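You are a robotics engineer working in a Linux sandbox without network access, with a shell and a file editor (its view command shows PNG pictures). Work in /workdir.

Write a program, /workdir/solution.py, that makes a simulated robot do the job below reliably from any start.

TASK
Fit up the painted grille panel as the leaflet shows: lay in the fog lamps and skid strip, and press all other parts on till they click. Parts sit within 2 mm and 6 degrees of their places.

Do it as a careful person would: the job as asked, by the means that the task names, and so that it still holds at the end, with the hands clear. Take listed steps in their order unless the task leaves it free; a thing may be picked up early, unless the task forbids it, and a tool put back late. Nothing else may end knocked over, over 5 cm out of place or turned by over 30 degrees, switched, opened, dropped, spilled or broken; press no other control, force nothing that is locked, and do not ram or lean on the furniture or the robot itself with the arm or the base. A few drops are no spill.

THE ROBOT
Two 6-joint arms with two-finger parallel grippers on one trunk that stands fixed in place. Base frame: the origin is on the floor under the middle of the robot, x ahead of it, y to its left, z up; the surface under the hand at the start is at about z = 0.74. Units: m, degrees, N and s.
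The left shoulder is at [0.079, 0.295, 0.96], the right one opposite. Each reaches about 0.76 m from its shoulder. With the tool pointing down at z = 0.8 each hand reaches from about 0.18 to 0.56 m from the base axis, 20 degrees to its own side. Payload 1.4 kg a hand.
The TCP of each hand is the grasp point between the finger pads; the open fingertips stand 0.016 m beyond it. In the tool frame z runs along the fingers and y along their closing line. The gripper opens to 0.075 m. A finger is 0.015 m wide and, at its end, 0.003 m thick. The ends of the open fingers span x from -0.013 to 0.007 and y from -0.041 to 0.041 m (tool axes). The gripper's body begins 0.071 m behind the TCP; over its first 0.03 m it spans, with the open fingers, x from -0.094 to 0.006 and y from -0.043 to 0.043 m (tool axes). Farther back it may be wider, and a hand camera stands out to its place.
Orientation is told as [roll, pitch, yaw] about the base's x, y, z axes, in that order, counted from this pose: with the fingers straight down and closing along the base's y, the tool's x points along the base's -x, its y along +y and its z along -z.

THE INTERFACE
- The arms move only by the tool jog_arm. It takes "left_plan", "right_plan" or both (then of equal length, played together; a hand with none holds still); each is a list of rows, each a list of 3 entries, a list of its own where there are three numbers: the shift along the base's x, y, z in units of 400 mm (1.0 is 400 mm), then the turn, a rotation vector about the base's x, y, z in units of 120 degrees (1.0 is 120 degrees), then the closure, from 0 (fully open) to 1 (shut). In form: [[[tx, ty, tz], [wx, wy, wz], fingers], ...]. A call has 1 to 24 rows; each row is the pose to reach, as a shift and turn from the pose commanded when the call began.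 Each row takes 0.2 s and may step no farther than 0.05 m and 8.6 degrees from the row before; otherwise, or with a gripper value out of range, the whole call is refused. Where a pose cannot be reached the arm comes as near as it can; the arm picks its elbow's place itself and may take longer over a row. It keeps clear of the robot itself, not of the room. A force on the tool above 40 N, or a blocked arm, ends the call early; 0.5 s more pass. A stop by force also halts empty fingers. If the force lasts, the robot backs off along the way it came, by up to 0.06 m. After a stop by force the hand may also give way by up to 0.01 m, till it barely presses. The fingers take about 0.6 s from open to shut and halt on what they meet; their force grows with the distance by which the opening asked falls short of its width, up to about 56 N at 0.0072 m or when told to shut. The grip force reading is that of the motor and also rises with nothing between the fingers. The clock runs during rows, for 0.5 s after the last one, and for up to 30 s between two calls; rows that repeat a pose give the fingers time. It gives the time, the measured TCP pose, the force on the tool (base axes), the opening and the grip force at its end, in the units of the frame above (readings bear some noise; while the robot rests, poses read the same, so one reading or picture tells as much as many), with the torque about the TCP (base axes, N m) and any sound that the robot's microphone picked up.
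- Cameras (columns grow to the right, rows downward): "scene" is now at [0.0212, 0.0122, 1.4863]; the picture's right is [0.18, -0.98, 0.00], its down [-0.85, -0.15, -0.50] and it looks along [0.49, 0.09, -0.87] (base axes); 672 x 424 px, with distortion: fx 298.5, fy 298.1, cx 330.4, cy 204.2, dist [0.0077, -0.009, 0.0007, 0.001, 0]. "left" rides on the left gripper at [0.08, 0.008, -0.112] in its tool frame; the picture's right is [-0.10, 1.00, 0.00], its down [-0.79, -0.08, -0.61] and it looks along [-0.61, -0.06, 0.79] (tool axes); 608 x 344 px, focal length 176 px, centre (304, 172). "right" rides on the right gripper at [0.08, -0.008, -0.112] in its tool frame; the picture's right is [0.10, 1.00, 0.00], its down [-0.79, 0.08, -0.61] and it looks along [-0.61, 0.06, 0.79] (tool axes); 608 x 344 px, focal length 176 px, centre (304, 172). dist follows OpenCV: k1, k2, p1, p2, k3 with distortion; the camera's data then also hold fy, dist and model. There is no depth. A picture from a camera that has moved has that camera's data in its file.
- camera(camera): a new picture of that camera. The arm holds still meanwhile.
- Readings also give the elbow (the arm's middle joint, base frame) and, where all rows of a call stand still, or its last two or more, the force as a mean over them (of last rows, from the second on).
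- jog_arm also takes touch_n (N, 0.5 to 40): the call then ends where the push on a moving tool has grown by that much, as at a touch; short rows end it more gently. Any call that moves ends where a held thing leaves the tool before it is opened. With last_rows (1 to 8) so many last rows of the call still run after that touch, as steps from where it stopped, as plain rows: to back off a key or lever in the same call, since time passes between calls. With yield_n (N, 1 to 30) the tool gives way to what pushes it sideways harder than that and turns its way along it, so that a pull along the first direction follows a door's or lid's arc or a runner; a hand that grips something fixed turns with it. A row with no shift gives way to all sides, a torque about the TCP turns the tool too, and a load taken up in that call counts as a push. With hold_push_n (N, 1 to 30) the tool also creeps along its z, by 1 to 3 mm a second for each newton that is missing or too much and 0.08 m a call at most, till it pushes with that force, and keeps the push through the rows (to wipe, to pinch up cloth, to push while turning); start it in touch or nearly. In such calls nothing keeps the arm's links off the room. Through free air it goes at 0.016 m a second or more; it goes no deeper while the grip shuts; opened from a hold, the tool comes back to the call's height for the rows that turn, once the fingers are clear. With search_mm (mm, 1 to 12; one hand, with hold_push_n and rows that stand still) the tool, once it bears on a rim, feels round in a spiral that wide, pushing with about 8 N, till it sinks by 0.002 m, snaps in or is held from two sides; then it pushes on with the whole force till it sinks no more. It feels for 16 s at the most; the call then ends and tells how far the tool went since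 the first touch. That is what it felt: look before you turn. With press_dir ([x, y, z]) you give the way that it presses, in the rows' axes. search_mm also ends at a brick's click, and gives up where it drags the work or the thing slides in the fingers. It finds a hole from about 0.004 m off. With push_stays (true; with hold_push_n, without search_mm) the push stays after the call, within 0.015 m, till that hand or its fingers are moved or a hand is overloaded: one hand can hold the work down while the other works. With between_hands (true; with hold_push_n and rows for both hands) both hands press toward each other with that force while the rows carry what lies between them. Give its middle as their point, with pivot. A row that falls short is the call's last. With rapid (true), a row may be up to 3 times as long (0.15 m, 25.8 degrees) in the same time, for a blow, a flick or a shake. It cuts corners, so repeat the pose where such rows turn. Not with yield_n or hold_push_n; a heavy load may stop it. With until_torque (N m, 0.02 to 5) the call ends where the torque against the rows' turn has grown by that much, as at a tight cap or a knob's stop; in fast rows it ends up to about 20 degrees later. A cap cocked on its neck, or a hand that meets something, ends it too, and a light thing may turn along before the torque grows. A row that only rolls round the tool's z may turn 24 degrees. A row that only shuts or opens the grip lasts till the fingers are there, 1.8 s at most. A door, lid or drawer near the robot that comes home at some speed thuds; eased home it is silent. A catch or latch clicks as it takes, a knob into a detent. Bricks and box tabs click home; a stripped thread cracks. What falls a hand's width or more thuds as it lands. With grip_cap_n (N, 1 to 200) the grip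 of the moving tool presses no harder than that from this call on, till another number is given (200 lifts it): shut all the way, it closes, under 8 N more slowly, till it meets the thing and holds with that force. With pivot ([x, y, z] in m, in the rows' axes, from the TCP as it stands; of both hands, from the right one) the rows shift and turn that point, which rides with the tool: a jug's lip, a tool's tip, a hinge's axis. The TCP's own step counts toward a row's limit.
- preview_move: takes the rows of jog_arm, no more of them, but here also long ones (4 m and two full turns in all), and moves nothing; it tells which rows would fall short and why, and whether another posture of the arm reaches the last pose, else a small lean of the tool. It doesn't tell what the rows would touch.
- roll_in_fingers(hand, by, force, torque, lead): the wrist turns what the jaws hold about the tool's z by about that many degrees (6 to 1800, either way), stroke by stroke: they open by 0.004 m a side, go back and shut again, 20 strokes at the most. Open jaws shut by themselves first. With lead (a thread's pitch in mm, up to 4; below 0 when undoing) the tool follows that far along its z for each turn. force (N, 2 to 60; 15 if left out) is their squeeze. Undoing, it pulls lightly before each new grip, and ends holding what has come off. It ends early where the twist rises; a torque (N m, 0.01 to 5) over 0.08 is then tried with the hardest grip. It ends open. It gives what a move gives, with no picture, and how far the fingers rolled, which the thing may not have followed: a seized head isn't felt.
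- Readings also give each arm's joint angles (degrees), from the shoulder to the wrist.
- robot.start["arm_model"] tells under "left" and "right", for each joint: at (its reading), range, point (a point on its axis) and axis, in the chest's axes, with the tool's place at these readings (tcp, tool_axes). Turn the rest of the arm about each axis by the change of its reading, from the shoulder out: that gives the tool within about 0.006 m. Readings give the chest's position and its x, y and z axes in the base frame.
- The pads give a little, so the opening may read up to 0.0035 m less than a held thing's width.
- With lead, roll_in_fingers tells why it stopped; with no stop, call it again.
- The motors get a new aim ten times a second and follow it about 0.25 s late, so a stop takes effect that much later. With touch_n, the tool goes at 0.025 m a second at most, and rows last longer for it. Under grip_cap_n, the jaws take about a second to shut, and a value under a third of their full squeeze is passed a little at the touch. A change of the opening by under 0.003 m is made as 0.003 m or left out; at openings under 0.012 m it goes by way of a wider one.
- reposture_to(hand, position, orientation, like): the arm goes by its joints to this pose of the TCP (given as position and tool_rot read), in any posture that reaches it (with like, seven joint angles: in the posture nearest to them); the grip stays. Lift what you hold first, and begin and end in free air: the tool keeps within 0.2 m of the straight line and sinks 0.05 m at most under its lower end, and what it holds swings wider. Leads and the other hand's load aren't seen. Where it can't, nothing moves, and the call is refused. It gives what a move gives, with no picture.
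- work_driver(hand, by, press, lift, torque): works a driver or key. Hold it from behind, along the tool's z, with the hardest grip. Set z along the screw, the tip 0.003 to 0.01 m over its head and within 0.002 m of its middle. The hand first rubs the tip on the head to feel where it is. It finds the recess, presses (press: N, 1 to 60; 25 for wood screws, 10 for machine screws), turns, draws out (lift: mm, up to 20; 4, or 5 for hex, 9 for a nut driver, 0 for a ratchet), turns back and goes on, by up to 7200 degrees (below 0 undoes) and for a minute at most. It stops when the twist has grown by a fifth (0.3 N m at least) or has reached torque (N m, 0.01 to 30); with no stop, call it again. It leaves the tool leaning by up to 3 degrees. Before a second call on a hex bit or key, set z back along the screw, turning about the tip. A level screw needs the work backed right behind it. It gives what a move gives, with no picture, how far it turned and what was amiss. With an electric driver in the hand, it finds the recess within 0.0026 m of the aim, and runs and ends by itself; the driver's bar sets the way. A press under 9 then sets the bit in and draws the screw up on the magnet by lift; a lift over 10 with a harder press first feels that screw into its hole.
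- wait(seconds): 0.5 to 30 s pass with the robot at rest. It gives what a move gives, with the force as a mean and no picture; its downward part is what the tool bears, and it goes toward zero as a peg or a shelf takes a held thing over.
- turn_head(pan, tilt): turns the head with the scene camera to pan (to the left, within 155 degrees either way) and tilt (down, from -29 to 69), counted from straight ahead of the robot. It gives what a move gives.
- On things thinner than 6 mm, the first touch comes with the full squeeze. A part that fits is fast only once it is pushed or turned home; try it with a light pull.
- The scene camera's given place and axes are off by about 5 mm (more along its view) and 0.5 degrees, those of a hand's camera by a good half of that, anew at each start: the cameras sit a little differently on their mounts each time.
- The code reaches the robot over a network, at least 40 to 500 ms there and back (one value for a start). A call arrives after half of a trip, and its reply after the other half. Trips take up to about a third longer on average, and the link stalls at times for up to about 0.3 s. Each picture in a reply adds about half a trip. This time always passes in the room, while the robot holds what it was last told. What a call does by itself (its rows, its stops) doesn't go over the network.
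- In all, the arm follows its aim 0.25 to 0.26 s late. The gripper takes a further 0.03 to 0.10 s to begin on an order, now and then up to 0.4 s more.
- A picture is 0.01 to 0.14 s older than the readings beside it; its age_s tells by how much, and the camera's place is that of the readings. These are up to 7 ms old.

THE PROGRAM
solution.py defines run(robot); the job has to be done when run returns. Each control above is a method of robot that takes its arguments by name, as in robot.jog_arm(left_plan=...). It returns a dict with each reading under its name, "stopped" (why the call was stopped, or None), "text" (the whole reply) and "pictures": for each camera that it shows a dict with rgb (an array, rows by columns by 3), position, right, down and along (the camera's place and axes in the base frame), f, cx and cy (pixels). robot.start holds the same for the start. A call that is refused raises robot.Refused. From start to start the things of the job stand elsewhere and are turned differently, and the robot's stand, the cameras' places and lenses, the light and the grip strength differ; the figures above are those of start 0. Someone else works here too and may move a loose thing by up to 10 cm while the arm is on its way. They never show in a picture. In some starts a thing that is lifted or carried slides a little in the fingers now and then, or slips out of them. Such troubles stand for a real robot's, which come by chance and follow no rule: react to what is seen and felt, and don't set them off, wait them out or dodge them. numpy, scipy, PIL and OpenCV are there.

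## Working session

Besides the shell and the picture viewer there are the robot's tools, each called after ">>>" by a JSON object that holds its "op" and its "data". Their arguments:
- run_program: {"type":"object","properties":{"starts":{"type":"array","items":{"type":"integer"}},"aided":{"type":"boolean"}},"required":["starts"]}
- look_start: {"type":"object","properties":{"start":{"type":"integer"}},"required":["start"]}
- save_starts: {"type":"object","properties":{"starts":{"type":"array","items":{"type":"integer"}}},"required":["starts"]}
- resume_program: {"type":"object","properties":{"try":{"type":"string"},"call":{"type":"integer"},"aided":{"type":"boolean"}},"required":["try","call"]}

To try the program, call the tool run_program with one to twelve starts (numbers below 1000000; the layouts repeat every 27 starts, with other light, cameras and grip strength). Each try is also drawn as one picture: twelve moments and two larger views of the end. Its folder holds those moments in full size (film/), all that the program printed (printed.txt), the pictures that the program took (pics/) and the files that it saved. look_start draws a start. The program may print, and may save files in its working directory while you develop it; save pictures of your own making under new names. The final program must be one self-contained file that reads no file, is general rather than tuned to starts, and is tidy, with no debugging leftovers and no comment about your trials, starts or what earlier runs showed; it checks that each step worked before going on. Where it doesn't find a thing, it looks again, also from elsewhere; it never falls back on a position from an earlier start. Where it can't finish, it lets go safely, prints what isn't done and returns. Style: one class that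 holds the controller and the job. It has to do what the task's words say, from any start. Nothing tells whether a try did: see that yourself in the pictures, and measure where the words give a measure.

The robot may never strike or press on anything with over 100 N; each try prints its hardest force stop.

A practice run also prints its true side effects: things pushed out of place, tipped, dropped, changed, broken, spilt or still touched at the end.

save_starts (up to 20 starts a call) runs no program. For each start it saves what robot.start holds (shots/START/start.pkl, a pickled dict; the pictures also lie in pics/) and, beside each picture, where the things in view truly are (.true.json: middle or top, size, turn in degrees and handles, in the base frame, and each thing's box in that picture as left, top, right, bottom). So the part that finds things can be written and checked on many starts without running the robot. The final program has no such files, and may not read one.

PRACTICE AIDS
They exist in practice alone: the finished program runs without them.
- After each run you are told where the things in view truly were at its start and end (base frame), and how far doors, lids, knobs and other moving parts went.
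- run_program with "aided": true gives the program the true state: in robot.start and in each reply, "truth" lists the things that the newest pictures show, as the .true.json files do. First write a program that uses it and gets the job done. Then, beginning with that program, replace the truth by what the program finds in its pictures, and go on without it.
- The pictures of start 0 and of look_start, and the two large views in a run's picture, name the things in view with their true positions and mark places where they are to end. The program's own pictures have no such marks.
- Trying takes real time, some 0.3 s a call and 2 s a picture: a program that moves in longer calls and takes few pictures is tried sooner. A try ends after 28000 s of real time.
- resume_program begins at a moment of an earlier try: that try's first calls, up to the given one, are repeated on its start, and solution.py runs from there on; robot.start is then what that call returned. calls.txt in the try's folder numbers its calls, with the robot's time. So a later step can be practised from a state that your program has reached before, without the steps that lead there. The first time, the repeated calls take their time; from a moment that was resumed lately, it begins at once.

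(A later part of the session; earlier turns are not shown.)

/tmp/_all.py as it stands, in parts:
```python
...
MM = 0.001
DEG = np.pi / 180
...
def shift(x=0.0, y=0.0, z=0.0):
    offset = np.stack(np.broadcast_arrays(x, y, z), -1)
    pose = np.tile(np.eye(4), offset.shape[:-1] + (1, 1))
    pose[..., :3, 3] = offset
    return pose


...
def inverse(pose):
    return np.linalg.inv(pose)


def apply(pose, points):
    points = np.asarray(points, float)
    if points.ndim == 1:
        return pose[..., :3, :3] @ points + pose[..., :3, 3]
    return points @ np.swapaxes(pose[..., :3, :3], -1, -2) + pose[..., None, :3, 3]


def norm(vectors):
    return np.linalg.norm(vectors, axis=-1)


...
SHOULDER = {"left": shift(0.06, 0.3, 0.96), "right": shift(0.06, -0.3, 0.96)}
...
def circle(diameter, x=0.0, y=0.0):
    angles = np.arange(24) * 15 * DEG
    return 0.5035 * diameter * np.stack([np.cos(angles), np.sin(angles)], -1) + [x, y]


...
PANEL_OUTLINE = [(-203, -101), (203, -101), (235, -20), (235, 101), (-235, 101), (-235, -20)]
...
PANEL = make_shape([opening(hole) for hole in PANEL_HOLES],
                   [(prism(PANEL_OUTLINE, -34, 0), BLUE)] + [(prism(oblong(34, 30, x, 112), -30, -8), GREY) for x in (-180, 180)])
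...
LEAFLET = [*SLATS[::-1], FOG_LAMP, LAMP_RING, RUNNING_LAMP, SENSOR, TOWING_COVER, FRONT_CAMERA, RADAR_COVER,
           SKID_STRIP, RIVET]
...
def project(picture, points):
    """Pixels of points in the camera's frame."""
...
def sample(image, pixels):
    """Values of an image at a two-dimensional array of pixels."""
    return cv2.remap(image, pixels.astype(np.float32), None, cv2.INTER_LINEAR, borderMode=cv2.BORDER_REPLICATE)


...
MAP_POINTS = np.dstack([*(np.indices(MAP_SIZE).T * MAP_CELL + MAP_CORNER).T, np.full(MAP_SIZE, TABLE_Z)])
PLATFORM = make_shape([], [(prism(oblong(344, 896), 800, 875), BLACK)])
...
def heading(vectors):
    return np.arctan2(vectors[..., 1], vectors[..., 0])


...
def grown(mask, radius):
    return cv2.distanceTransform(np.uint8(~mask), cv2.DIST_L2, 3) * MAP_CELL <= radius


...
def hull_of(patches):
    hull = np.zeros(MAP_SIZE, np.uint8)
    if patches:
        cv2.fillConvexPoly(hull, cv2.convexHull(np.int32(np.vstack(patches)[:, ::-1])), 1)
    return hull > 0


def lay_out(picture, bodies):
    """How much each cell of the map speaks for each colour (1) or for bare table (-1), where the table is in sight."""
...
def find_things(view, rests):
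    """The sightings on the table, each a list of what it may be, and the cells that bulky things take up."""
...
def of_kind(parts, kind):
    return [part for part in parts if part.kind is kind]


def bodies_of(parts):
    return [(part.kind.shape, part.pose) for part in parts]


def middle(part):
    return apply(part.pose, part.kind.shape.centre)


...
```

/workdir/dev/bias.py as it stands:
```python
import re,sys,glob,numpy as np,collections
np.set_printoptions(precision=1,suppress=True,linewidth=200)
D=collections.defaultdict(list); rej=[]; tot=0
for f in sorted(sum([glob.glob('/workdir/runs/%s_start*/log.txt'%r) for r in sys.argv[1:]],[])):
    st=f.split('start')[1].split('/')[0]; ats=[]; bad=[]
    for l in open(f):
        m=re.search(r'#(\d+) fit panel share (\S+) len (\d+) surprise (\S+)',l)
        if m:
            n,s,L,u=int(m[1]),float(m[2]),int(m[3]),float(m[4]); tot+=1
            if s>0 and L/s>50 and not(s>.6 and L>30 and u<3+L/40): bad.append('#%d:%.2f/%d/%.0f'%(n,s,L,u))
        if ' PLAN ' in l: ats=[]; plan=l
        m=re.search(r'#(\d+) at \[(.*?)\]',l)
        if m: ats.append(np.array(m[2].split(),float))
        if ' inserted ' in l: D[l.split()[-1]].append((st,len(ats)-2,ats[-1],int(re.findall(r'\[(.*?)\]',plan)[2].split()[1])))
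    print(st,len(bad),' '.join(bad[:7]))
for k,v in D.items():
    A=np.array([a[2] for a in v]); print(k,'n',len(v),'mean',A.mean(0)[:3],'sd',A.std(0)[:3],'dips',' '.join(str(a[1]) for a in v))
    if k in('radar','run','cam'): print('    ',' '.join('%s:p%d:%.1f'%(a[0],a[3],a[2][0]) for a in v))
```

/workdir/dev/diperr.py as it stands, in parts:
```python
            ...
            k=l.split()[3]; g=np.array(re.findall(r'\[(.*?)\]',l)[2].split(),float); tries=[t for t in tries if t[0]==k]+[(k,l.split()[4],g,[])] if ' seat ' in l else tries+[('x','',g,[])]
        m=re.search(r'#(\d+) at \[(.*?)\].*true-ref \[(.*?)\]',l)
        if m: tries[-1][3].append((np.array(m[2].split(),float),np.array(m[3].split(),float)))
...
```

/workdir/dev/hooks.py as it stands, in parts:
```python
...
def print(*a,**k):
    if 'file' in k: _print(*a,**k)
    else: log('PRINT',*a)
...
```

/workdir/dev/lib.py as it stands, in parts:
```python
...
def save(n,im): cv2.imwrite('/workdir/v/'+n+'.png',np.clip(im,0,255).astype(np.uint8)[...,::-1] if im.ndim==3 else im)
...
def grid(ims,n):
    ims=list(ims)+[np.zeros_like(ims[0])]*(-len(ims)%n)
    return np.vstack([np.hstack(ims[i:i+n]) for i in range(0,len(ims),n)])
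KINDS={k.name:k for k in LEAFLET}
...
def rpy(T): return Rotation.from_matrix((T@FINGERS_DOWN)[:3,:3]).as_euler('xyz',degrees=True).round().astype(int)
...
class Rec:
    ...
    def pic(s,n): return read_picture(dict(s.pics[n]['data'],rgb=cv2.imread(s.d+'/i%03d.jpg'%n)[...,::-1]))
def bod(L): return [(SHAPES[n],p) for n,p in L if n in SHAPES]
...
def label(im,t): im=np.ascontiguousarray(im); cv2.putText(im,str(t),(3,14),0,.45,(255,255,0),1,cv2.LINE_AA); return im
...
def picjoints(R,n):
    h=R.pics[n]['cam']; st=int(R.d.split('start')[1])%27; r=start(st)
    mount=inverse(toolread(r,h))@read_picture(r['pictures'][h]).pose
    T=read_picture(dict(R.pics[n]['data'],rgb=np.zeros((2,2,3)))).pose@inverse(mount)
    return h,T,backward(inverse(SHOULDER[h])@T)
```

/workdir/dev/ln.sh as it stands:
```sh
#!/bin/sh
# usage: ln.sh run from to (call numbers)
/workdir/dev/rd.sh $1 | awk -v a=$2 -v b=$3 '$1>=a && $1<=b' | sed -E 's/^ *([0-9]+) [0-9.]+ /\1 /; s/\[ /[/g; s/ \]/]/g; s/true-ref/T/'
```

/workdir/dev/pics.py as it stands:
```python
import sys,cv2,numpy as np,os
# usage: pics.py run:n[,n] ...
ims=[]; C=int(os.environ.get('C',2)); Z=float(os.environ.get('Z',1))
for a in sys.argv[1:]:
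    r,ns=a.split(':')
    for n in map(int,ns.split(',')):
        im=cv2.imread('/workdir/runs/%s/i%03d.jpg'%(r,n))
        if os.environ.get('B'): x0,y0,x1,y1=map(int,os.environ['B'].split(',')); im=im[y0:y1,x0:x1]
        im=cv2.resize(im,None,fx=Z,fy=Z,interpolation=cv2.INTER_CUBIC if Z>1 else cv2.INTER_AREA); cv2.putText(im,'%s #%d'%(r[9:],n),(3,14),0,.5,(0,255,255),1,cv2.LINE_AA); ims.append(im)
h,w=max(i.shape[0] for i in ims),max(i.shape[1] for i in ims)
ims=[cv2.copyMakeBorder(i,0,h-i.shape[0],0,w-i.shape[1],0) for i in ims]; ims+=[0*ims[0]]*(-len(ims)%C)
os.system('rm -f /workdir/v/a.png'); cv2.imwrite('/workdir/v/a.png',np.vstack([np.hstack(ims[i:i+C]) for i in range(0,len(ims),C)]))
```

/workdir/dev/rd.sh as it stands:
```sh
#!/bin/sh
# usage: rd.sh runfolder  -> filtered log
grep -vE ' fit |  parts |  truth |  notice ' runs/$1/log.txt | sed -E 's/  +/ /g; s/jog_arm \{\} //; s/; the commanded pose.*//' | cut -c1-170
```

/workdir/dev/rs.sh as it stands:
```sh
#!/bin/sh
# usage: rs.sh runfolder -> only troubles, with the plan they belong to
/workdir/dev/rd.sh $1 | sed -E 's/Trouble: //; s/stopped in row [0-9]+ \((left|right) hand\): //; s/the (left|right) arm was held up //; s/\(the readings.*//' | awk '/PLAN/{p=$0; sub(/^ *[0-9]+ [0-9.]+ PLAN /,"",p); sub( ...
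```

```bash
cd /workdir && for s in 25 11 17; do echo == $s; dev/rd.sh 017_start$s | awk '/PLAN strip/{p=1} /inserted strip/{print; exit} p' | sed -E 's/^ *([0-9]+) [0-9.]+ /\1 /; s/\[ /[/g; s/ \]/]/g; s/true-ref/T/' | cut -c1-125 | awk '!/ at \[/ || /PLAN/ || (++k%2==0)'; done
```

```text
== 25
613 PLAN strip right cost 3 at [412.5 -612.] [0 -4 -24] -> [0 -4 87] w24 seat #165 T [-5.5 -11. -0.] yaw 156 tilt 0
615 sight #166 [-0.3 0.1 18. -0.1 0.1 0.1] T [-6.2 -10.9 -0.] yaw 156 tilt 0
618 sight #167 [-2. -0.4 -5.5 0. 0. -0.1] T [-6.3 -10.9 -0.] yaw 156 tilt 0
623 picked #168 gap 23.1 grip [0. 0.1 1. -0.1 0.4 -0.2] T [-6.5 -10.5 -0.3] yaw 156 tilt 0
624 F [-0.7, 0.0, 0.7] w 0.0 stopped in row 10 (right hand): the held thing left the tool
624 PRINT Trouble: the right arm was held up (stopped in row 10 (right hand): the held thing left the tool
629 PLAN strip right cost 4 at [459. -571.5] [0 -4 -13] -> [0 -4 -93] w24 seat #169 T [-28. -5.5 -0.] yaw 168 tilt 0
632 sight #170 [2.1 -1.8 17.1 -0.6 0.4 -1.5] T [-27.9 -6. -0.] yaw 168 tilt 0
635 sight #171 [-2.8 -0.1 -5.3 -0.1 -0.1 -0.2] T [-28.6 -5.8 -0.] yaw 168 tilt 0
640 picked #172 gap 23.1 grip [-0. 0.1 0.1 -0. 0.3 0.2] T [-28.5 -4.8 0.1] yaw 168 tilt 0
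645 #174 at [1.2 -2.8 5. -0.3 -0.2 -0.2] Fz -0 T [-7. 10.2 5.] yaw 87 tilt 1
649 #176 at [-3. 6.6 2.4 1.2 1. -0.1] Fz 5 T [2. 14.2 3.] yaw 87 tilt 1
653 #178 at [-3.8 4.5 2.2 1.4 1.3 -0.2] Fz 5 T [0. 15.2 3.] yaw 87 tilt 1
657 #180 at [-1.8 2.2 2.2 1.3 1.4 -0.1] Fz 5 T [-3. 13.2 3.] yaw 87 tilt 1
661 #182 at [-0.8 2.4 2.2 1.2 1.6 0.] Fz 4 T [-3. 12.2 3.] yaw 88 tilt 1
665 #184 at [-2.4 -1.3 2.3 0.6 1.4 -0.1] Fz 4 T [-6. 13.2 3.] yaw 88 tilt 0
669 #186 at [1.5 -2.1 2.5 0.9 1.3 0.] Fz 4 T [-7. 10.2 3.] yaw 88 tilt 0
673 #188 at [-0.2 2.9 2.2 1.3 1.1 -0.] Fz 5 T [-2. 11.2 3.] yaw 88 tilt 1
677 #190 at [-0.3 -0.3 0.3 0.8 1.1 -0.3] Fz 4 T [-5. 11.2 2.] yaw 87 tilt 1
678 inserted strip
== 11
550 PLAN strip right cost 20 at [538.5 -321.] [0 -36 2] -> [0 -36 89] w24 seat #145 T [-8.5 5. -0.] yaw 2 tilt 0
552 sight #146 [9.5 1.2 14.1 -0.4 -0.3 0.] T [-6.2 3.4 -0.] yaw 2 tilt 0
555 sight #147 [-2. -1. -4.6 0.2 0.4 0.1] T [-6.3 3.6 -0.] yaw 2 tilt 0
560 picked #148 gap 22.8 grip [0.4 0. -0.2 -0. 0.1 -0.] T [-6.4 4.1 -0.1] yaw 2 tilt 0
561 F [2.2, 0.4, -0.3] w 0.0 stopped in row 13 (right hand): the held thing left the tool
561 PRINT Trouble: the right arm was held up (stopped in row 13 (right hand): the held thing left the tool
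574 SURVEY #151 {'rivet': -1} extra 4 block 1
577 PLAN strip right cost 34 at [571.5 -199.5] [0 -12 25] -> [0 -12 92] w24 STOP [370.5 102.3] #152 T [-3.5 3.5 -0.] yaw 25 t
579 sight #153 [3.3 1.2 18.4 0.2 0.2 0.1] T [-3.5 3.5 -0.] yaw 25 tilt 0
582 sight #154 [-2.6 0.9 -4.9 0.2 -0.2 -0.] T [-3.5 3.7 -0.] yaw 25 tilt 0
588 picked #154 gap 23.1 grip [0.5 0. -0.7 0. -0.1 0.] T [-3.5 3.7 -0.] yaw 25 tilt 0
600 PLAN strip left cost 0 at [369. 102.] [0 4 -89] -> [0 4 -91] w24 seat #156 T [-2. 3. -0.] yaw 91 tilt 0
602 sight #157 [-2.4 2. 17.6 -0.1 -0.1 -0.6] T [-2.9 3.1 -0.] yaw 91 tilt 0
605 sight #158 [-2.9 -0.2 -5.7 -0.4 -0.2 -0.] T [-2.9 3.1 -0.] yaw 91 tilt 0
610 picked #159 gap 23.1 grip [-0.2 0.1 0. -0. 0.2 0.1] T [-2.7 2.6 0.] yaw 91 tilt 0
612 #160 at [-2.3 0.2 18.3 -0.6 -0.1 0.] Fz -0 T [-1.8 5.1 18.] yaw 89 tilt 1
616 #162 at [-0.4 2.7 2.4 0.4 -0.1 -0.] Fz 5 T [0.2 3.1 3.] yaw 89 tilt 1
620 #164 at [1.2 1. 3. 0.1 -0.1 0.] Fz 8 T [-1.8 1.1 3.] yaw 89 tilt 0
624 #166 at [0.8 -1.9 3.1 -0.1 -0. -0.2] Fz 8 T [-3.8 2.1 3.] yaw 89 tilt 0
628 #168 at [-2. 1.7 3.1 -0.1 0. 0.2] Fz 7 T [-0.8 5.1 3.] yaw 89 tilt 0
632 #170 at [2.1 -1.3 3.4 -0.1 0.3 -0.1] Fz 6 T [-3.8 0.1 3.] yaw 89 tilt 0
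636 #172 at [-2. -0.6 1.9 0.2 0.5 0.] Fz 6 T [-2.8 4.1 2.] yaw 89 tilt 1
639 inserted strip
== 17
578 PLAN strip right cost 2 at [486. -373.5] [0 -16 6] -> [0 -16 90] w24 seat #146 T [4. 3.5 -0.] yaw -174 tilt 0
580 sight #147 [5.3 -0.9 16.5 -0.1 0.1 0.4] T [3.9 3.8 -0.] yaw -174 tilt 0
583 sight #148 [-3.8 -1.1 -4.3 0.3 -1.1 -0.3] T [4. 4. -0.] yaw -174 tilt 0
591 picked #149 gap 22.9 grip [-1.2 -0. 0.4 0.1 -0.2 -0.1] T [3.1 4.1 -0.1] yaw -174 tilt 0
596 #151 at [1.2 2.4 8.1 0.3 0.3 0.1] Fz -1 T [2.4 4.2 8.] yaw -90 tilt 0
600 #153 at [-1.5 -0.8 2.9 0.4 0.3 -0.4] Fz 8 T [5.4 1.2 3.] yaw -90 tilt 0
604 #155 at [1. 1.2 2.8 0.2 0.2 0.2] Fz 7 T [3.4 3.2 3.] yaw -90 tilt 0
608 #157 at [0.1 -0.5 1.5 0.6 0.5 -0.] Fz 7 T [5.4 2.2 2.] yaw -90 tilt 1
611 inserted strip
```

```bash
cd /workdir
dev/ln.sh 017_start20 612 656 | cut -c1-140; dev/rs.sh 017_start14; dev/rs.sh 017_start15; dev/rs.sh 017_start11;  dev/rs.sh 017_start25 | tail -9
```

```text
614 F [-3.3, 0.6, 9.4] w 0.0 heard: snap
615 press radar left L0/0 [10, 2] ok
621 PLAN strip right cost 143 at [621. -192.] [0 -44 76] -> [0 -44 83] w24 seat #167 T [2. -2. -0.] yaw -104 tilt 0
623 sight #168 [17.9 -13.6 26.8 2.2 0.7 -2.6] T [1.1 -2.3 -0.] yaw -104 tilt 0
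631 sight #169 [17.4 -13.9 26.8 1.7 1.3 -4.2] T [1.1 -2.3 -0.] yaw -104 tilt 0
639 sight #170 [17.5 -14.1 26.5 2.3 1.2 -4.2] T [1.1 -2.4 -0.] yaw -104 tilt 0
647 sight #171 [17.7 -14. 26.8 1.9 1.5 -3.8] T [1.1 -2.4 -0.] yaw -104 tilt 0
654 PRINT Trouble: the fingers don't get round the skid strip.
 73 168.6 the longest chrome slat didn't click. <press s4> s4 left cost 14 at [297. 138.] [ 0 -36 -79] -> [ 0 -36 -84] w12 seat #14
 88 197.6 the longest chrome slat didn't click. <press s4> 
 102 222.6 the longest chrome slat didn't click. <press s4> 
 117 251.2 the longest chrome slat didn't click. <press s4> 
 786 1564.6 the fingers don't get round the push rivet. <sight #185> rivet left cost 87 at [367.1 -16.4] [ 0 17 -118] -> [ 0 17 -46] w16 STOP [332. 21.1] #181 
 827 1650.7 the fingers don't get round the push rivet. <sight #190> rivet right cost 117 at [366.7 -16.2] [ 0 12 163] -> [ 0 12 32] w26 STOP [311. -25.1] #186 
 868 1738.2 the fingers don't get round the push rivet. <sight #195> rivet left cost 122 at [365.5 -15.4] [ 0 -31 -126] -> [ 0 44 -159] w16 seat #191 
 972 1959.9 END fitted 20 clicks 17 fails 7 real 1333 cpu 115
 446 979.0 the fingers missed the towing eye cover. <sight #114> tow right cost 14 at [ 681. -334.5] [ 0 -36 0] -> [ 0 -36 3] w31 seat #112
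 722 1551.9 the fingers don't get round the push rivet. <sight #180> rivet right cost 91 at [ 368.1 -418. ] [ 0 0 -75] -> [ 0 0 -41] w31 STOP [ 389.3 -349.2] #176 
 777 1666.7 END fitted 20 clicks 17 fails 2 real 1190 cpu 96
 419 767.0 the fingers don't get round the towing eye cover. <sight #115> tow left cost 3 at [442.5 -96. ] [ 0 16 72] -> [ 0 16 89] w31 seat #111
 561 1036.0 (the held thing left the tool <picked #148> strip right cost 20 at [ 538.5 -321. ] [ 0 -36 2] -> [ 0 -36 89] w24 seat #145
 781 1426.4 the push rivet doesn't go in. <at #214> rivet right cost 22 at [329.5 -60.7] [ 0 31 -23] -> [ 0 -44 89] w16 seat #190 
 842 1549.6 the fingers missed the push rivet. <sight #226> rivet right cost 478 at [685.9 -42.6] [ 32 11 -86] -> [ 2 -40 39] w26 STOP [394.2 -3.1] #224 
 852 1579.7 neither hand can get there. <sight #226> 
 854 1584.7 neither hand can get there. <sight #226> 
 856 1589.3 neither hand can get there. <sight #226> 
 858 1594.2 neither hand can get there. <sight #226> 
 860 1599.1 neither hand can get there. <sight #226> 
 862 1604.0 Not done: push rivet <sight #226> 
 865 1610.4 END fitted 19 clicks 16 fails 9 real 1225 cpu 99
 794 1432.5 the push rivet doesn't go in. <at #237> rivet right cost 14 at [ 571.7 -493.7] [ 0 -39 26] -> [ 0 36 102] w16 seat #216 
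 867 1552.2 the push rivet didn't click. <press rivet> rivet right cost 14 at [ 565.1 -508.2] [ 0 -39 14] -> [ 0 36 102] w16 seat #239 
 884 1580.6 the push rivet didn't click. <press rivet> 
 900 1605.2 the push rivet didn't click. <press rivet> 
 916 1628.4 the push rivet didn't click. <press rivet> 
 933 1654.0 the push rivet didn't click. <press rivet> 
 950 1682.8 the push rivet didn't click. <press rivet> 
 952 1686.5 Not done: push rivet, push rivet, push rivet, push rivet <press rivet> 
 954 1691.9 END fitted 17 clicks 13 fails 11 real 1303 cpu 116
```

```bash
cd /workdir && C=2 python3 dev/pics.py 017_start20:167,169 017_start25:169,171
```

```text
(no output)
```

View /workdir/v/a.png

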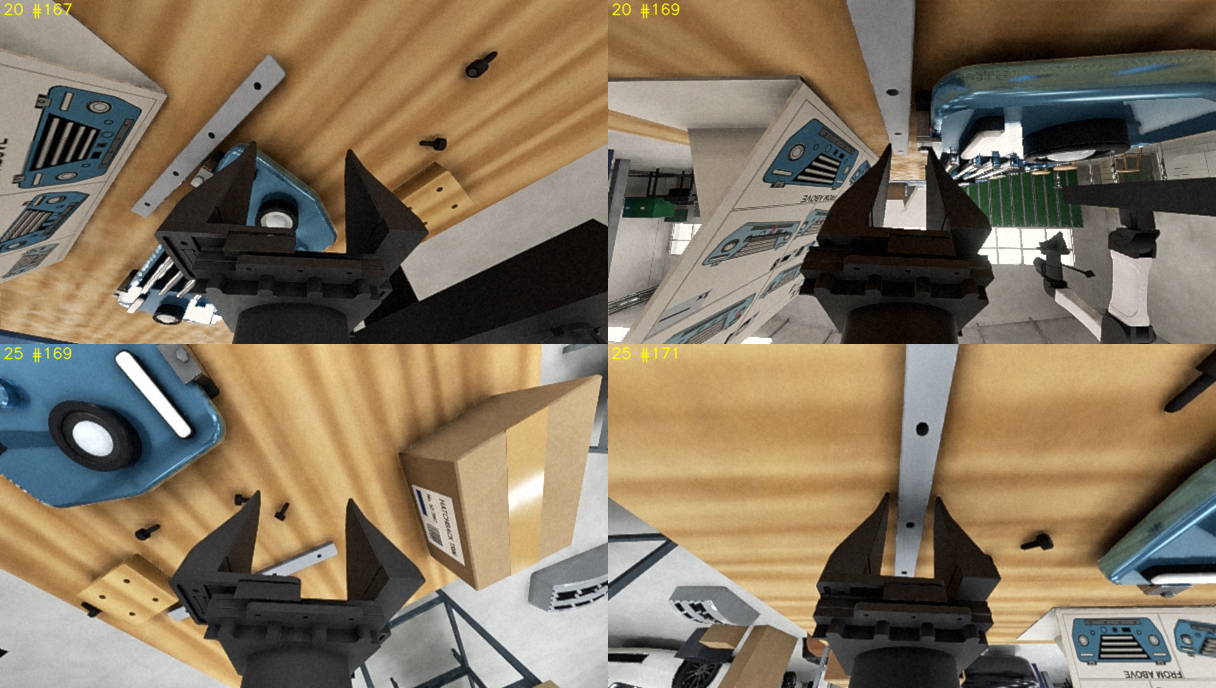

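```bash
cd /workdir && ls runs/017_start20 | grep -v '^i[0-9]' ; grep -E '^ *(62[1-9]|630)\b' runs/017_start20/calls.txt | cut -c1-260; cat dev/lib.py | cut -c1-220; cat dev/plantest.py
```

```text
calls.txt
film
film.png
log.txt
pics
printed.txt
rec.pkl
solution.py
621 1229.0 s camera
622 1235.0 s jog_arm
623 1235.2 s camera
624 1237.5 s jog_arm
625 1239.3 s jog_arm
626 1241.2 s jog_arm
627 1243.2 s jog_arm
628 1245.1 s jog_arm
629 1247.8 s jog_arm
630 1249.4 s jog_arm
"""dev: load the src pieces into one namespace, with a tap on trace()"""
import glob,pickle,json,time,sys,os
_src=''.join(open(f).read() for f in sorted(glob.glob('/workdir/src/[a-y]_*.py')))
_src=_src.replace("    fit.share = fit.length /","    fit.dbg=(edges,targets,weight,misfit(state),project(picture, apply(place(state), edges.points)))\n    fit.share = fit.length /")
open('/tmp/_all.py','w').write(_src)
exec(compile(_src,'/tmp/_all.py','exec'))
np.set_printoptions(precision=2,suppress=True,linewidth=200)
def save(n,im): cv2.imwrite('/workdir/v/'+n+'.png',np.clip(im,0,255).astype(np.uint8)[...,::-1] if im.ndim==3 else im)
def toolread(r,h):
    T=shift(*r[h+'_position']); T[:3,:3]=Rotation.from_euler('xyz',r[h+'_tool_rot'],degrees=True).as_matrix(); return T@FINGERS_DOWN
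def oldlog(st):
    D=f'/workdir/runs/006_start{st}'; L=pickle.load(open(D+'/log.pkl','rb'))
    for i,(t,r) in enumerate(L):
        if t.startswith('cam'): yield t,(lambda r=r:read_picture(list(pickle.load(open(D+'/'+r['pictures'],'rb')).values())[0])),L[i-1][1]
def start(st): return pickle.load(open(f'/workdir/shots/{st}/start.pkl','rb'))
def truth(st): return json.load(open(f'/workdir/shots/{st}/pics/000_scene.true.json'))['things']
def draw(pic,fits,box=None,z=2,size=None):
    if box is None: box=(0,0,pic.rgb.shape[1],pic.rgb.shape[0])
    x0,y0,x1,y1=[int(v) for v in box]
    if size: z=size/(x1-x0)
    M=np.array([[z,0,(0.5-x0)*z-.5],[0,z,(0.5-y0)*z-.5]])
    im=cv2.warpAffine(pic.rgb,M,(int(round((x1-x0)*z)),int(round((y1-y0)*z))),flags=cv2.INTER_CUBIC).clip(0,255).astype(np.uint8)
    for f in fits:
        if not hasattr(f,'dbg'): continue
        e,t,w,r,px=f.dbg
        for p,ww,rr,w0 in zip(px,w,r,e.weight):
            q=M@[*p,1]; cv2.circle(im,(int(q[0]*16),int(q[1]*16)),12,(0,255,0) if abs(rr)<1 and ww>.3*w0 else (255,0,0),-1,cv2.LINE_AA,4)
    return im
def grid(ims,n):
    ims=list(ims)+[np.zeros_like(ims[0])]*(-len(ims)%n)
    return np.vstack([np.hstack(ims[i:i+n]) for i in range(0,len(ims),n)])
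KINDS={k.name:k for k in LEAFLET}
def truth_parts(T):
    out=[]
    for t in T:
        k=KINDS.get(t['name'])
        if k: out.append(SimpleNamespace(kind=k,tilt=k.tilt,pose=lying(k,*t['centre'][:2],t['yaw']*DEG,k.tilt),seat=None))
    return out
def rpy(T): return Rotation.from_matrix((T@FINGERS_DOWN)[:3,:3]).as_euler('xyz',degrees=True).round().astype(int)
SHAPES={k.name:k.shape for k in LEAFLET+[BLOCK]}; SHAPES.update({'panel':PANEL,'palm':PALM,'f1':FINGERS[1],'f-1':FINGERS[-1]})
class Rec:
    def __init__(s,name):
        s.d='/workdir/runs/'+name; s.R=pickle.load(open(s.d+'/rec.pkl','rb')); s.pics={r['n']:r for r in s.R if r['what']=='pic'}; s.fits=[r for r in s.R if r['what']=='fit']
    def pic(s,n): return read_picture(dict(s.pics[n]['data'],rgb=cv2.imread(s.d+'/i%03d.jpg'%n)[...,::-1]))
def bod(L): return [(SHAPES[n],p) for n,p in L if n in SHAPES]
def asfit(pic,f,key='T'):
    e=outline(pic,moved(f[key],bod(f['bodies'])),bod(f['others'])); px=project(pic,e.points)
    return SimpleNamespace(dbg=(e,px,e.weight,0*e.weight,px))
def label(im,t): im=np.ascontiguousarray(im); cv2.putText(im,str(t),(3,14),0,.45,(255,255,0),1,cv2.LINE_AA); return im
def crop(pic,f,fits,half=45,size=300,t=''):
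    c=project(pic,apply(f['T'],bod(f['bodies'])[0][0].centre)); c=np.clip(c,30,[578,314]); return label(draw(pic,fits,(c[0]-half,c[1]-half,int(c[0]-half)+2*half,int(c[1]-half)+2*half),size=size),t)
def plot(series,w=300,h=200,t='',lim=None):
    im=np.full((h,w,3),255,np.uint8); A=np.vstack([np.column_stack(s) for s in series]); lo,hi=(A.min(0),A.max(0)) if lim is None else np.array(lim,float)
    for s,c in zip(series,[(200,0,0),(0,0,220),(0,150,0),(200,120,0),(0,0,0),(150,0,150)]*9):
        P=((np.column_stack(s)-lo)/(hi-lo+1e-9)*[w-20,-(h-36)]+[10,h-16]).astype(np.int32); cv2.polylines(im,[P],False,c,1,cv2.LINE_AA)
        for p in P: cv2.circle(im,tuple(int(v) for v in p),2,c,-1)
    cv2.putText(im,'%s y %.2f..%.2f'%(t,lo[1],hi[1]),(3,12),0,.4,(0,0,0),1,cv2.LINE_AA); cv2.putText(im,'x %.2f..%.2f'%(lo[0],hi[0]),(3,h-3),0,.4,(0,0,0),1,cv2.LINE_AA); im[:,-1]=0; im[-1]=0; return im
def picjoints(R,n):
    h=R.pics[n]['cam']; st=int(R.d.split('start')[1])%27; r=start(st)
    mount=inverse(toolread(r,h))@read_picture(r['pictures'][h]).pose
    T=read_picture(dict(R.pics[n]['data'],rgb=np.zeros((2,2,3)))).pose@inverse(mount)
    return h,T,backward(inverse(SHOULDER[h])@T)
exec(open('/workdir/dev/dettest.py').read())
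LAY=pickle.load(open('/workdir/dev/layouts.pkl','rb'))
def arms():
    r=start(0)
    A=[SimpleNamespace(name=n,belief=new_belief(STATE_SIGMA),play=0.,parked=False,mount=inverse(toolread(r,n))@read_picture(r['pictures'][n]).pose) for n in SHOULDER]
    for a in A: a.belief.mean[GIVE]=GIVE_MEAN
    return A
def world(st): return LAY[st][0],truth_parts(LAY[st][1])
TAB=(MAP_POINTS[...,0]>.24)&(abs(MAP_POINTS[...,1])<.5)
def room_for(P,parts,q): return make_room([(PANEL,P)]+[(x.kind.shape,x.pose) for x in parts if x is not q],np.zeros(MAP_SIZE,np.float32),TAB,[])
def ang(T): return 'lean%.0f/sl%.0f'%(np.arccos(min(-T[2,2],1))/DEG,np.arcsin(T[2,1])/DEG)
if __name__=='__main__':
  A=arms(); TH=float(os.environ.get('TH',70))
  for st in map(int,sys.argv[1:]):
    P,parts=world(st)
    for kind in LEAFLET:
        for k,q in enumerate(sorted([x for x in parts if x.kind is kind],key=lambda x:-x.pose[1,3])):
            t=time.time(); seat=P@kind.seats[k]; pl=plan_carry(A,room_for(P,parts,q),q,seat)
            T=q.pose@pl.approach
            if pl.cost>TH or pl.width>.07: print(st,SHORT[kind.name],q.pose[:2,3],'cost %.0f'%pl.cost,pl.arm.name[0],'w%.0f'%(pl.width*1e3),ang(T),'el%.0f'%(joints_for(pl.arm,T)[2]/DEG),'->',ang(pl.end@pl.grip),'seat' if pl.seat is not None else pl.end[:2,3],'%.1fs'%(time.time()-t),flush=True)
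            q.pose=seat
```

```bash
cd /workdir && cat > /tmp/t.py <<'E'
exec(open('/workdir/dev/lib.py').read())
R=Rec('017_start20')
for n in (168,169,170,173,174,175,178,179):
    h,T,j=picjoints(R,n); print(n,h,T[:3,3]*1e3,rpy(T),j/DEG)
E
python3 /tmp/t.py; dev/ln.sh 017_start20 655 732 | cut -c1-140;  python3 - <<'E'
import cv2,glob
f=sorted(glob.glob('/workdir/runs/017_start20/film/*')); print([x.split('/')[-1] for x in f])
ims=[cv2.imread(x) for x in f]; print(ims[0].shape)
E
```

```text
168 right [ 610.39 -202.98  792.65] [  5 -45  73] [ 1.23 73.38 35.26 60.08 43.68 68.95]
169 right [ 610.32 -202.87  791.79] [  6 -45  71] [ 1.13 72.59 37.24 58.16 43.97 67.04]
170 right [ 610.29 -202.47  791.89] [  7 -45  71] [ 1.13 74.11 34.13 60.51 44.13 67.51]
173 right [ 625.41 -201.66  787.56] [   0   33 -103] [  -2.71   77.51   35.48   59.86   32.23 -102.59]
174 right [ 628.81 -198.35  773.83] [   1   32 -103] [  -2.12   80.04   33.01   59.38   31.15 -103.37]
175 right [ 627.7  -201.73  779.12] [   0   32 -103] [  -2.57   80.72   30.49   62.08   31.55 -102.52]
178 right [ 601.2  -193.09  787.81] [  9 -43  69] [ 2.37 73.69 35.47 61.01 43.2  66.39]
179 right [ 601.47 -193.36  786.81] [ 10 -44  68] [ 2.01 74.36 34.76 61.16 44.38 65.78]
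659 PLAN strip right cost 162 at [621. -192.] [0 32 -104] -> [0 32 -125] w24 STOP [501.4 -464.7] #172 T [2. -2. -0.] yaw -104 tilt 0
662 sight #173 [-12.6 -3.8 23.7 0.4 -0.9 0.6] T [1. -2.6 -0.] yaw -104 tilt 0
670 sight #174 [-6.8 -5.6 9.3 0.6 -0.2 0.3] T [3.4 2.4 -0.] yaw -104 tilt 0
678 sight #175 [-7.1 -4.5 15.6 0. -0.3 0.4] T [3.2 3.4 -0.] yaw -104 tilt 0
686 sight #176 [-4.7 -5.7 10. 0.4 -0.1 0.4] T [3.2 4.4 -0.] yaw -104 tilt 0
693 PRINT Trouble: the fingers don't get round the skid strip.
698 PLAN strip right cost 175 at [624. -181.5] [0 -44 76] -> [0 -44 83] w24 seat #177 T [1. -4.5 -0.] yaw -104 tilt 0
700 sight #178 [11. -26. 23.8 3.9 -0.3 -5.4] T [1. -2.5 -0.] yaw -104 tilt 0
708 sight #179 [10.9 -26.2 23.1 4.2 1. -6.5] T [1.1 -2.6 -0.] yaw -104 tilt 0
716 sight #180 [10.9 -26.2 23.1 4.2 0.8 -6.5] T [1.2 -2.6 -0.] yaw -104 tilt 0
724 sight #181 [11.7 -25.8 23.4 3.6 0.6 -5.4] T [1.2 -2.6 -0.] yaw -104 tilt 0
731 PRINT Trouble: the fingers don't get round the skid strip.
['00_0s.png', '01_57s.png', '02_113s.png', '03_186s.png', '04_298s.png', '05_470s.png', '06_652s.png', '07_804s.png', '08_942s.png', '09_1160s.png', '10_1429s.png', '11_1596s.png']
(400, 640, 3)
```

```bash
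cd /workdir && cat > dev/notice.py <<'E'
exec(open('/workdir/dev/lib.py').read())
SHORT={k.name:n for k,n in zip(LEAFLET,['s4','s3','s2','s1','fog','ring','run','sens','tow','cam','radar','strip','rivet'])}
def brief(parts): return ' '.join('%s%s(%.3f,%.3f)%s%.1f'%(SHORT[p.kind.name],'/%d'%round(p.tilt/DEG) if p.tilt!=p.kind.tilt else '',*middle(p)[:2],'w' if p.whole else 'p',p.worth) for p in parts)
def replay(R,n):
    e=next(r for r in R.R if r['what']=='notice' and r['n']==n); p=R.pic(n); p.pose=e['pose']
    fitted=[SimpleNamespace(kind=KINDS[k],pose=T) for k,T,f,t in e['parts'] if f]
    view=lay_out(p,[(PANEL,e['panel']),*bodies_of(fitted),(PLATFORM,shift()),*bod(e['hiding'])])
    kinds=[k for k in LEAFLET for _ in range(len(k.seats)-len(of_kind(fitted,k)))]
    return e,p,view,kinds
def topim(p,view,found=(),bulky=None,box=(100,700,200,1000)):
    im=sample(p.rgb,project(p,apply(inverse(p.pose),MAP_POINTS))); im[~view.seen]*=.45
    if bulky is not None: im[bulky&grown(~bulky,.002)]=(255,0,0)
    im=im.clip(0,255).astype(np.uint8)
    for m in found:
        k=hull_of([m[0].covered]); im[grown(k,.002)&~k]=(0,255,0)
    return im[box[0]:box[1],box[2]:box[3]][::-1,::-1]
if __name__=='__main__':
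    ims=[]
    for a in sys.argv[1:]:
        r,ns=a.split(':'); R=Rec(r)
        for n in map(int,ns.split(',')):
            e,p,view,kinds=replay(R,n); found,bulky=find_things(view,[k for k in LEAFLET if any(k is x for x in kinds)] if 'kinds' in find_things.__code__.co_varnames[:2] else [(k,k.tilt) for k in LEAFLET if any(k is x for x in kinds)])
            print(r,n,brief([m[0] for m in found])); ims.append(label(topim(p,view,found,bulky),'%s #%d'%(r[9:],n)))
    z=float(os.environ.get('Z',.8)); save('a',cv2.resize(grid(ims,int(os.environ.get('C',2))),None,fx=z,fy=z,interpolation=cv2.INTER_AREA))
E
OMP_NUM_THREADS=1 timeout 300 python3 dev/notice.py 017_start20:1 >/dev/null; python3 - <<'E'
import cv2,numpy as np
a=cv2.imread('/workdir/v/a.png')[:,:640]; b=cv2.imread('/workdir/runs/017_start20/film/10_1429s.png'); b=cv2.copyMakeBorder(b,0,80,0,0,0)
cv2.imwrite('/workdir/v/a.png',np.hstack([a,b]))
E
```

```text
(no output)
```

View /workdir/v/a.png

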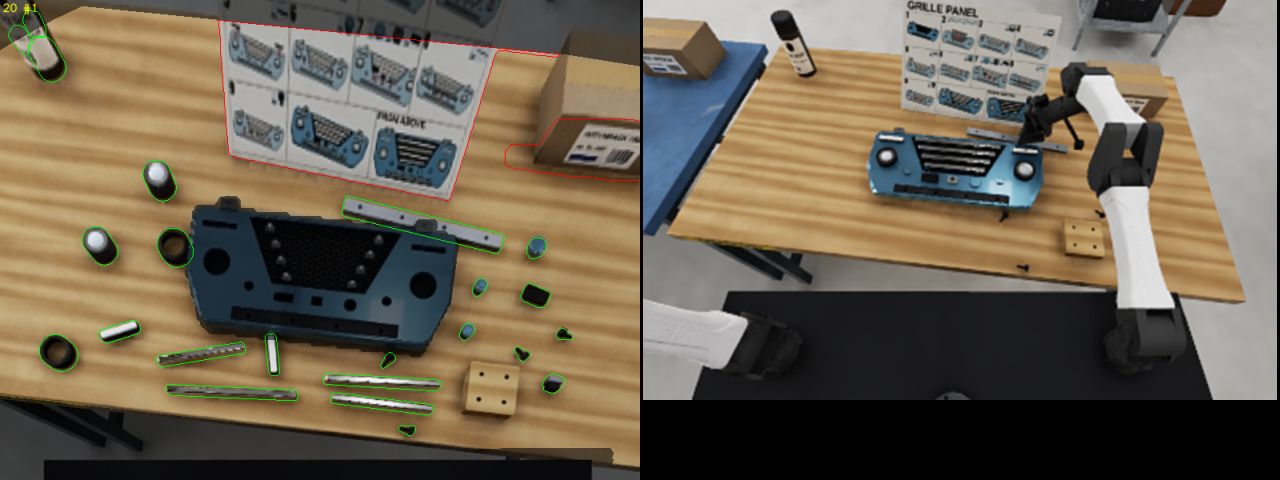

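```bash
cd /workdir && for f in runs/01[3-7]_start*/log.txt; do awk -v f=$f '/PLAN/{p=$0; sub(/.*PLAN /,"",p); sub(/true-ref.*/,"",p); if(w){print "      next:", substr(p,1,70); w=0}} /picked/{c=$1} /jog_arm.*left the tool/{match($0,/row [0-9]+/); print substr(f,6,11), "calls after pick", $1-c, substr($0,RSTART,RLENGTH), substr(p,1,80); w=1}' $f | sed -E 's/  +/ /g'; done; dev/ln.sh 017_start14 745 790 | cut -c1-120; dev/ln.sh 017_start11 375 420 | cut -c1-120;  dev/ln.sh 017_start15 428 447 | cut -c1-120; dev/ln.sh 017_start15 680 723 | cut -c1-120; dev/ln.sh 017_start21 700 745 | cut -c1-120
```

```text
014_start16 calls after pick 2 row 3 cam right cost 43 at [ 442.7 -302.7] [ 0 0 -50] -> [ 0 0 -84] w27 STOP [ 2
 next: cam right cost 19 at [ 312.3 -557.9] [ 0 34 13] -> [ 0 -56 -5] w26 s
014_start22 calls after pick 7 row 3 s3 right cost 68 at [459. -61.5] [ 13 23 -82] -> [ 13 23 -83] w12 seat
 next: s2 right cost 22 at [ 375. -226.5] [ 0 16 91] -> [ 8 16 -86] w12 se
017_start11 calls after pick 1 row 13 strip right cost 20 at [ 538.5 -321. ] [ 0 -36 2] -> [ 0 -36 89] w24 seat #
 next: strip right cost 34 at [ 571.5 -199.5] [ 0 -12 25] -> [ 0 -12 92] 
017_start24 calls after pick 1 row 5 s4 left cost 7 at [264. 252.] [ 0 20 88] -> [ 0 20 96] w12 seat #14 
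 next: s4 left cost 9 at [267. 249.] [ 0 -24 -92] -> [ 0 -24 -84] w12 seat 
017_start25 calls after pick 1 row 5 s3 right cost 1 at [ 310.5 -264. ] [ 0 0 90] -> [ 0 0 87] w12 seat #22 
 next: s3 right cost 1 at [ 312. -265.5] [ 0 4 90] -> [ 0 4 -93] w12 sea
017_start25 calls after pick 1 row 10 strip right cost 3 at [ 412.5 -612. ] [ 0 -4 -24] -> [ 0 -4 87] w24 seat #165 
 next: strip right cost 4 at [ 459. -571.5] [ 0 -4 -13] -> [ 0 -4 -93] w
745 F [-0.3, 0.9, 16.9] w 0.0 heard: snap
746 press rivet right L0/0 [10, 17, 3] ok
752 PLAN rivet left cost 87 at [367.1 -16.4] [0 17 -118] -> [0 17 -46] w16 STOP [332. 21.1] #181 
755 sight #182 [-6.5 2.8 27.7 -3.8 -0. 11.4] 
763 sight #183 [-8.7 3.8 26.5 -0.9 -1.7 -0.6] 
771 sight #184 [-8.4 3.2 26.7 -0.5 -0.9 -0.4] 
779 sight #185 [-8.5 2.7 26.9 -0.6 -1.2 -0.6] 
786 PRINT Trouble: the fingers don't get round the push rivet.
375 sight #105 [10.7 -0.5 15.5 -0.1 0.3 -0.5] T [-2.9 2.1 -0.5] yaw -70 tilt 0
381 picked #106 gap 20.4 grip [-1. -0.1 -1. -0. 0.2 0.] T [-3.9 3. -0.9] yaw -70 tilt 0
384 #107 at [1.1 -1.2 29.6 -0.6 0.2 -0.] Fz -0 T [-3.3 1.8 29.5] yaw -92 tilt 0
386 #108 at [-0.5 1. 16.6 -0.3 0.2 0.1] Fz -0 T [-2.3 3.8 16.5] yaw -92 tilt 0
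388 #109 at [1.1 0.2 1. -0.5 -0.3 0.1] Fz 3 T [-2.3 2.8 1.5] yaw -92 tilt 0
389 inserted sens
397 F [0.1, 0.2, 17.8] w 0.0 heard: snap
398 press sens left L0/0 [11, 18, 5] ok
401 PLAN tow left cost 3 at [442.5 -96.] [0 16 72] -> [0 16 89] w31 seat #111 T [-3.5 2. -0.5] yaw -144 tilt 0
404 sight #112 [-4.1 -0.2 17.1 0.1 0.2 -0.2] T [-1.8 2.8 -0.5] yaw -144 tilt 0
408 sight #113 [-1.5 -1.6 9.1 0.9 0.4 0.2] T [-1.8 2.6 -0.5] yaw -144 tilt 0
412 sight #114 [-2.7 -1. 10.1 0.3 0.4 0.2] T [-1.7 2.8 -0.5] yaw -144 tilt 0
416 sight #115 [-2.9 1.5 12.6 0. 0.2 0.2] T [-1.6 2.6 -0.5] yaw -144 tilt 0
419 PRINT Trouble: the fingers don't get round the towing eye cover.
429 F [-0.4, -1.1, 16.7] w 0.0 heard: snap
430 press sens right L20/0 [11, 17, 4] ok
434 PLAN tow right cost 14 at [681. -334.5] [0 -36 0] -> [0 -36 3] w31 seat #112 T [-1. 5.5 -0.5] yaw 170 tilt 0
437 sight #113 [9.7 -0.7 17.8 -0.1 0.3 -0.3] T [-2.3 6. -0.5] yaw 170 tilt 0
440 sight #114 [-4.8 -0.4 -8.2 0. 0.1 -0.1] T [-2. 5.9 -0.5] yaw 170 tilt 0
446 PRINT Trouble: the fingers missed the towing eye cover.
685 F [-2.0, -1.0, 16.9] w 0.0 heard: snap
686 press rivet right L0/-0 [11, 17, 1] ok
689 PLAN rivet right cost 91 at [368.1 -418.] [0 0 -75] -> [0 0 -41] w31 STOP [389.3 -349.2] #176 
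691 sight #177 [-2.9 -1.6 26.2 0.1 -0.2 12.1] 
699 sight #178 [-2. 3.7 24.8 -0.8 -0.9 -0.3] 
707 sight #179 [-3.8 1.6 25.1 -0.6 -0.8 0.1] 
715 sight #180 [-0.8 -1.8 24.3 0.4 -0.8 -0.1] 
722 PRINT Trouble: the fingers don't get round the push rivet.
707 F [0.6, -0.1, 19.0] w 0.0 heard: snap
708 press rivet right L0/-0 [13, 19, 3] ok
711 PLAN rivet right cost 51 at [556.9 -203.4] [0 9 -108] -> [0 9 97] w16 STOP [280. -62.7] #191 
713 sight #192 [-4.1 -0.2 28.9 0.7 -0.2 -3.5] 
721 sight #193 [-6. -0.6 28.6 -0. -1.3 -0.1] 
729 sight #194 [-6.2 -0.6 28.7 -0.2 -1.7 -0.] 
737 sight #195 [-6.4 -0.5 28.6 -0.4 -1.8 0.] 
744 PRINT Trouble: the fingers don't get round the push rivet.
```

```bash
cd /workdir && C=3 B=170,50,440,230 Z=1.5 python3 dev/pics.py 017_start14:182,183 017_start11:113 017_start15:114,178 017_start21:193
```

```text
(no output)
```

View /workdir/v/a.png

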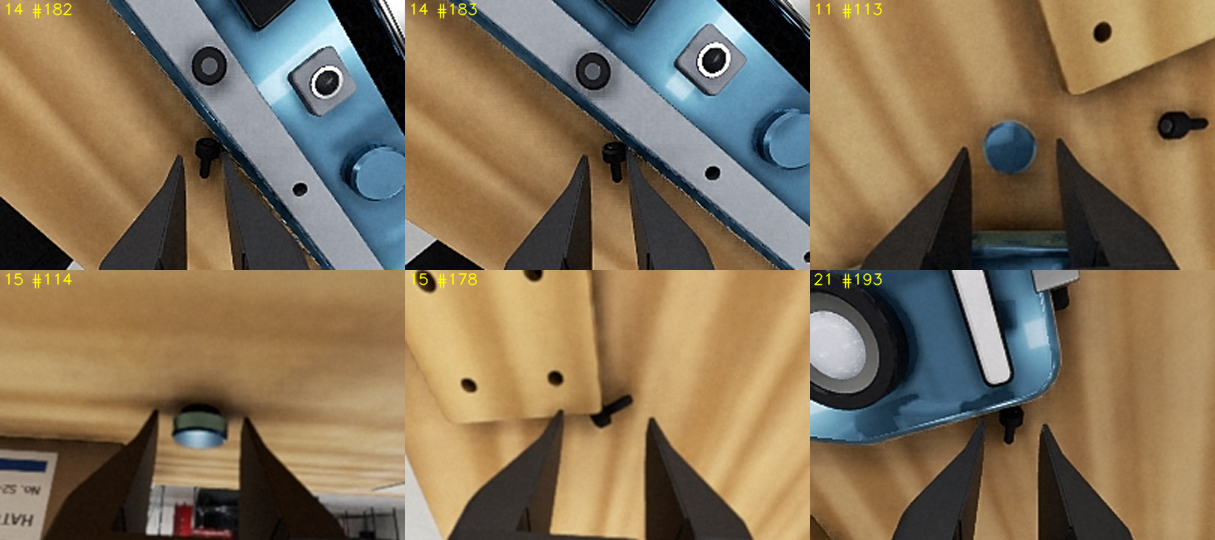

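```bash
cd /workdir && cat > /tmp/t.py <<'E'
exec(open('/workdir/dev/lib.py').read())
seen=set()
for st in range(27):
    for f in glob.glob(f'/workdir/shots/{st}/pics/*.true.json'):
        for t in json.load(open(f))['things']:
            if t['name'] not in KINDS and t['name'] not in seen: seen.add(t['name']); print(t['name'],t['size'])
LAY=pickle.load(open('/workdir/dev/layouts.pkl','rb'))
for st in range(27):
    P,T=LAY[st][:2]
    far=[(t['name'][:8],np.round(t['centre'][:2],3).tolist(),round(min(norm(np.array(t['centre'][:2])-s[:2,3]) for s in SHOULDER.values()),3)) for t in T if t['name'] in KINDS]
    far=[f for f in far if f[2]>.615]
    if far: print(st,P[:2,3],sum(t['name']=='push rivet' for t in T),' '.join('%s%s r%.3f'%f for f in far))
R=Rec('017_start21'); ims=[]
for n in (191,193):
    p=R.pic(n); f=[f for f in R.fits if f['n']==n and f['name']=='panel'][0]; T=f['T']@f['bodies'][0][1]
    im=cv2.resize(p.rgb,None,fx=2,fy=2,interpolation=cv2.INTER_CUBIC).clip(0,255).astype(np.uint8)
    for z,c in((0,(255,0,0)),(-34,(0,255,0))):
        O=np.array(PANEL_OUTLINE+PANEL_OUTLINE[:1],float); Q=np.vstack([np.linspace(a,b,30) for a,b in zip(O,O[1:])]); Q=apply(T,np.c_[Q,np.full(len(Q),z)]*MM); Q=Q[Q[:,2]>.03]
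        for q in project(p,Q): cv2.circle(im,tuple(np.int32(2*q+.5).tolist()),1,c,-1)
    ims.append(im[:344,300:908])
R=Rec('017_start11')
ims+=[R.pic(n).rgb.astype(np.uint8) for n in (224,226)]
save('a',grid(ims,2))
E
python3 /tmp/t.py; dev/ln.sh 017_start11 825 853 | cut -c1-130; grep -A3 'SURVEY' runs/017_start11/log.txt | tail -4 | cut -c1-200
```

```text
3 [0.54 0.01] 0 fog lamp[0.713, 0.08] r0.689 fog lamp[0.733, 0.304] r0.673 parking [0.697, 0.001] r0.704 parking [0.687, -0.207] r0.634
4 [ 0.48 -0.02] 0 lamp rin[0.693, 0.375] r0.637
5 [ 0.54 -0.02] 0 fog lamp[0.695, 0.439] r0.650 towing e[0.737, -0.281] r0.677
6 [ 0.49 -0.05] 2 parking [0.73, -0.283] r0.670
7 [0.46 0.  ] 0 parking [0.679, -0.275] r0.620
9 [0.58 0.01] 1 lamp rin[0.766, 0.366] r0.709 radar co[0.76, -0.224] r0.704 towing e[0.685, -0.337] r0.626
10 [ 0.47 -0.04] 0 lamp rin[0.729, 0.31] r0.669
11 [0.52 0.18] 0 fog lamp[0.676, 0.255] r0.618 parking [0.656, 0.13] r0.620 front ca[0.695, 0.001] r0.702
13 [ 0.48 -0.  ] 0 fog lamp[0.67, 0.464] r0.632
14 [0.49 0.01] 0 front ca[0.704, -0.202] r0.651 towing e[0.656, -0.102] r0.628
15 [ 0.45 -0.04] 0 parking [0.642, -0.077] r0.623 towing e[0.68, -0.329] r0.621
16 [ 0.44 -0.01] 1 fog lamp[0.714, 0.333] r0.655
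19 [ 0.46 -0.09] 1 parking [0.68, -0.429] r0.633
20 [0.51 0.  ] 0 fog lamp[0.697, 0.29] r0.637
21 [0.46 0.06] 0 parking [0.689, -0.169] r0.642 front ca[0.633, -0.008] r0.643
22 [ 0.58 -0.08] 0 fog lamp[0.735, 0.225] r0.679 skid str[0.673, -0.553] r0.663 lamp rin[0.759, 0.115] r0.723 lamp rin[0.704, 0.359] r0.647
23 [0.49 0.03] 0 fog lamp[0.649, 0.079] r0.629 front ca[0.712, -0.169] r0.665
24 [0.5  0.14] 0 lamp rin[0.689, 0.35] r0.631 parking [0.633, 0.049] r0.626 parking [0.744, -0.225] r0.688
25 [ 0.47 -0.14] 0 fog lamp[0.64, 0.049] r0.632 radar co[0.65, -0.118] r0.617
26 [ 0.51 -0.07] 1 fog lamp[0.692, 0.305] r0.632 parking [0.641, -0.075] r0.623
827 PLAN rivet right cost 478 at [685.9 -42.6] [32 11 -86] -> [2 -40 39] w26 STOP [394.2 -3.1] #224 
830 sight #225 [-5.9 -5.2 25.3 -0.8 0.9 -0.8] 
836 sight #226 [1.4 2.2 5.2 -0.5 0.6 0.3] 
842 PRINT Trouble: the fingers missed the push rivet.
852 PRINT Trouble: neither hand can get there.
 574 1067.4 SURVEY #151 {'rivet': -1} extra 4 block 1
 574 1067.4   parts strip(0.57,-0.20)w1.1 rivet(0.27,0.84)p0.7 rivet(0.26,-0.15)w1.0 rivet(0.86,0.70)p0.0
 574 1067.4   truth fog(0.520,-0.005,0.776)t0 fog(0.525,0.367,0.776)t0 strip(0.568,-0.196,0.746)t0 s4(0.594,0.180,0.779)t0 s3(0.566,0.181,0.779)t0 s2(0.538,0.181,0.779)t0 s1(0.510,0.182,0.779)t0 ring(
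 577 1076.5       #152 fit panel share 1.00 len 33 surprise 2.0
```

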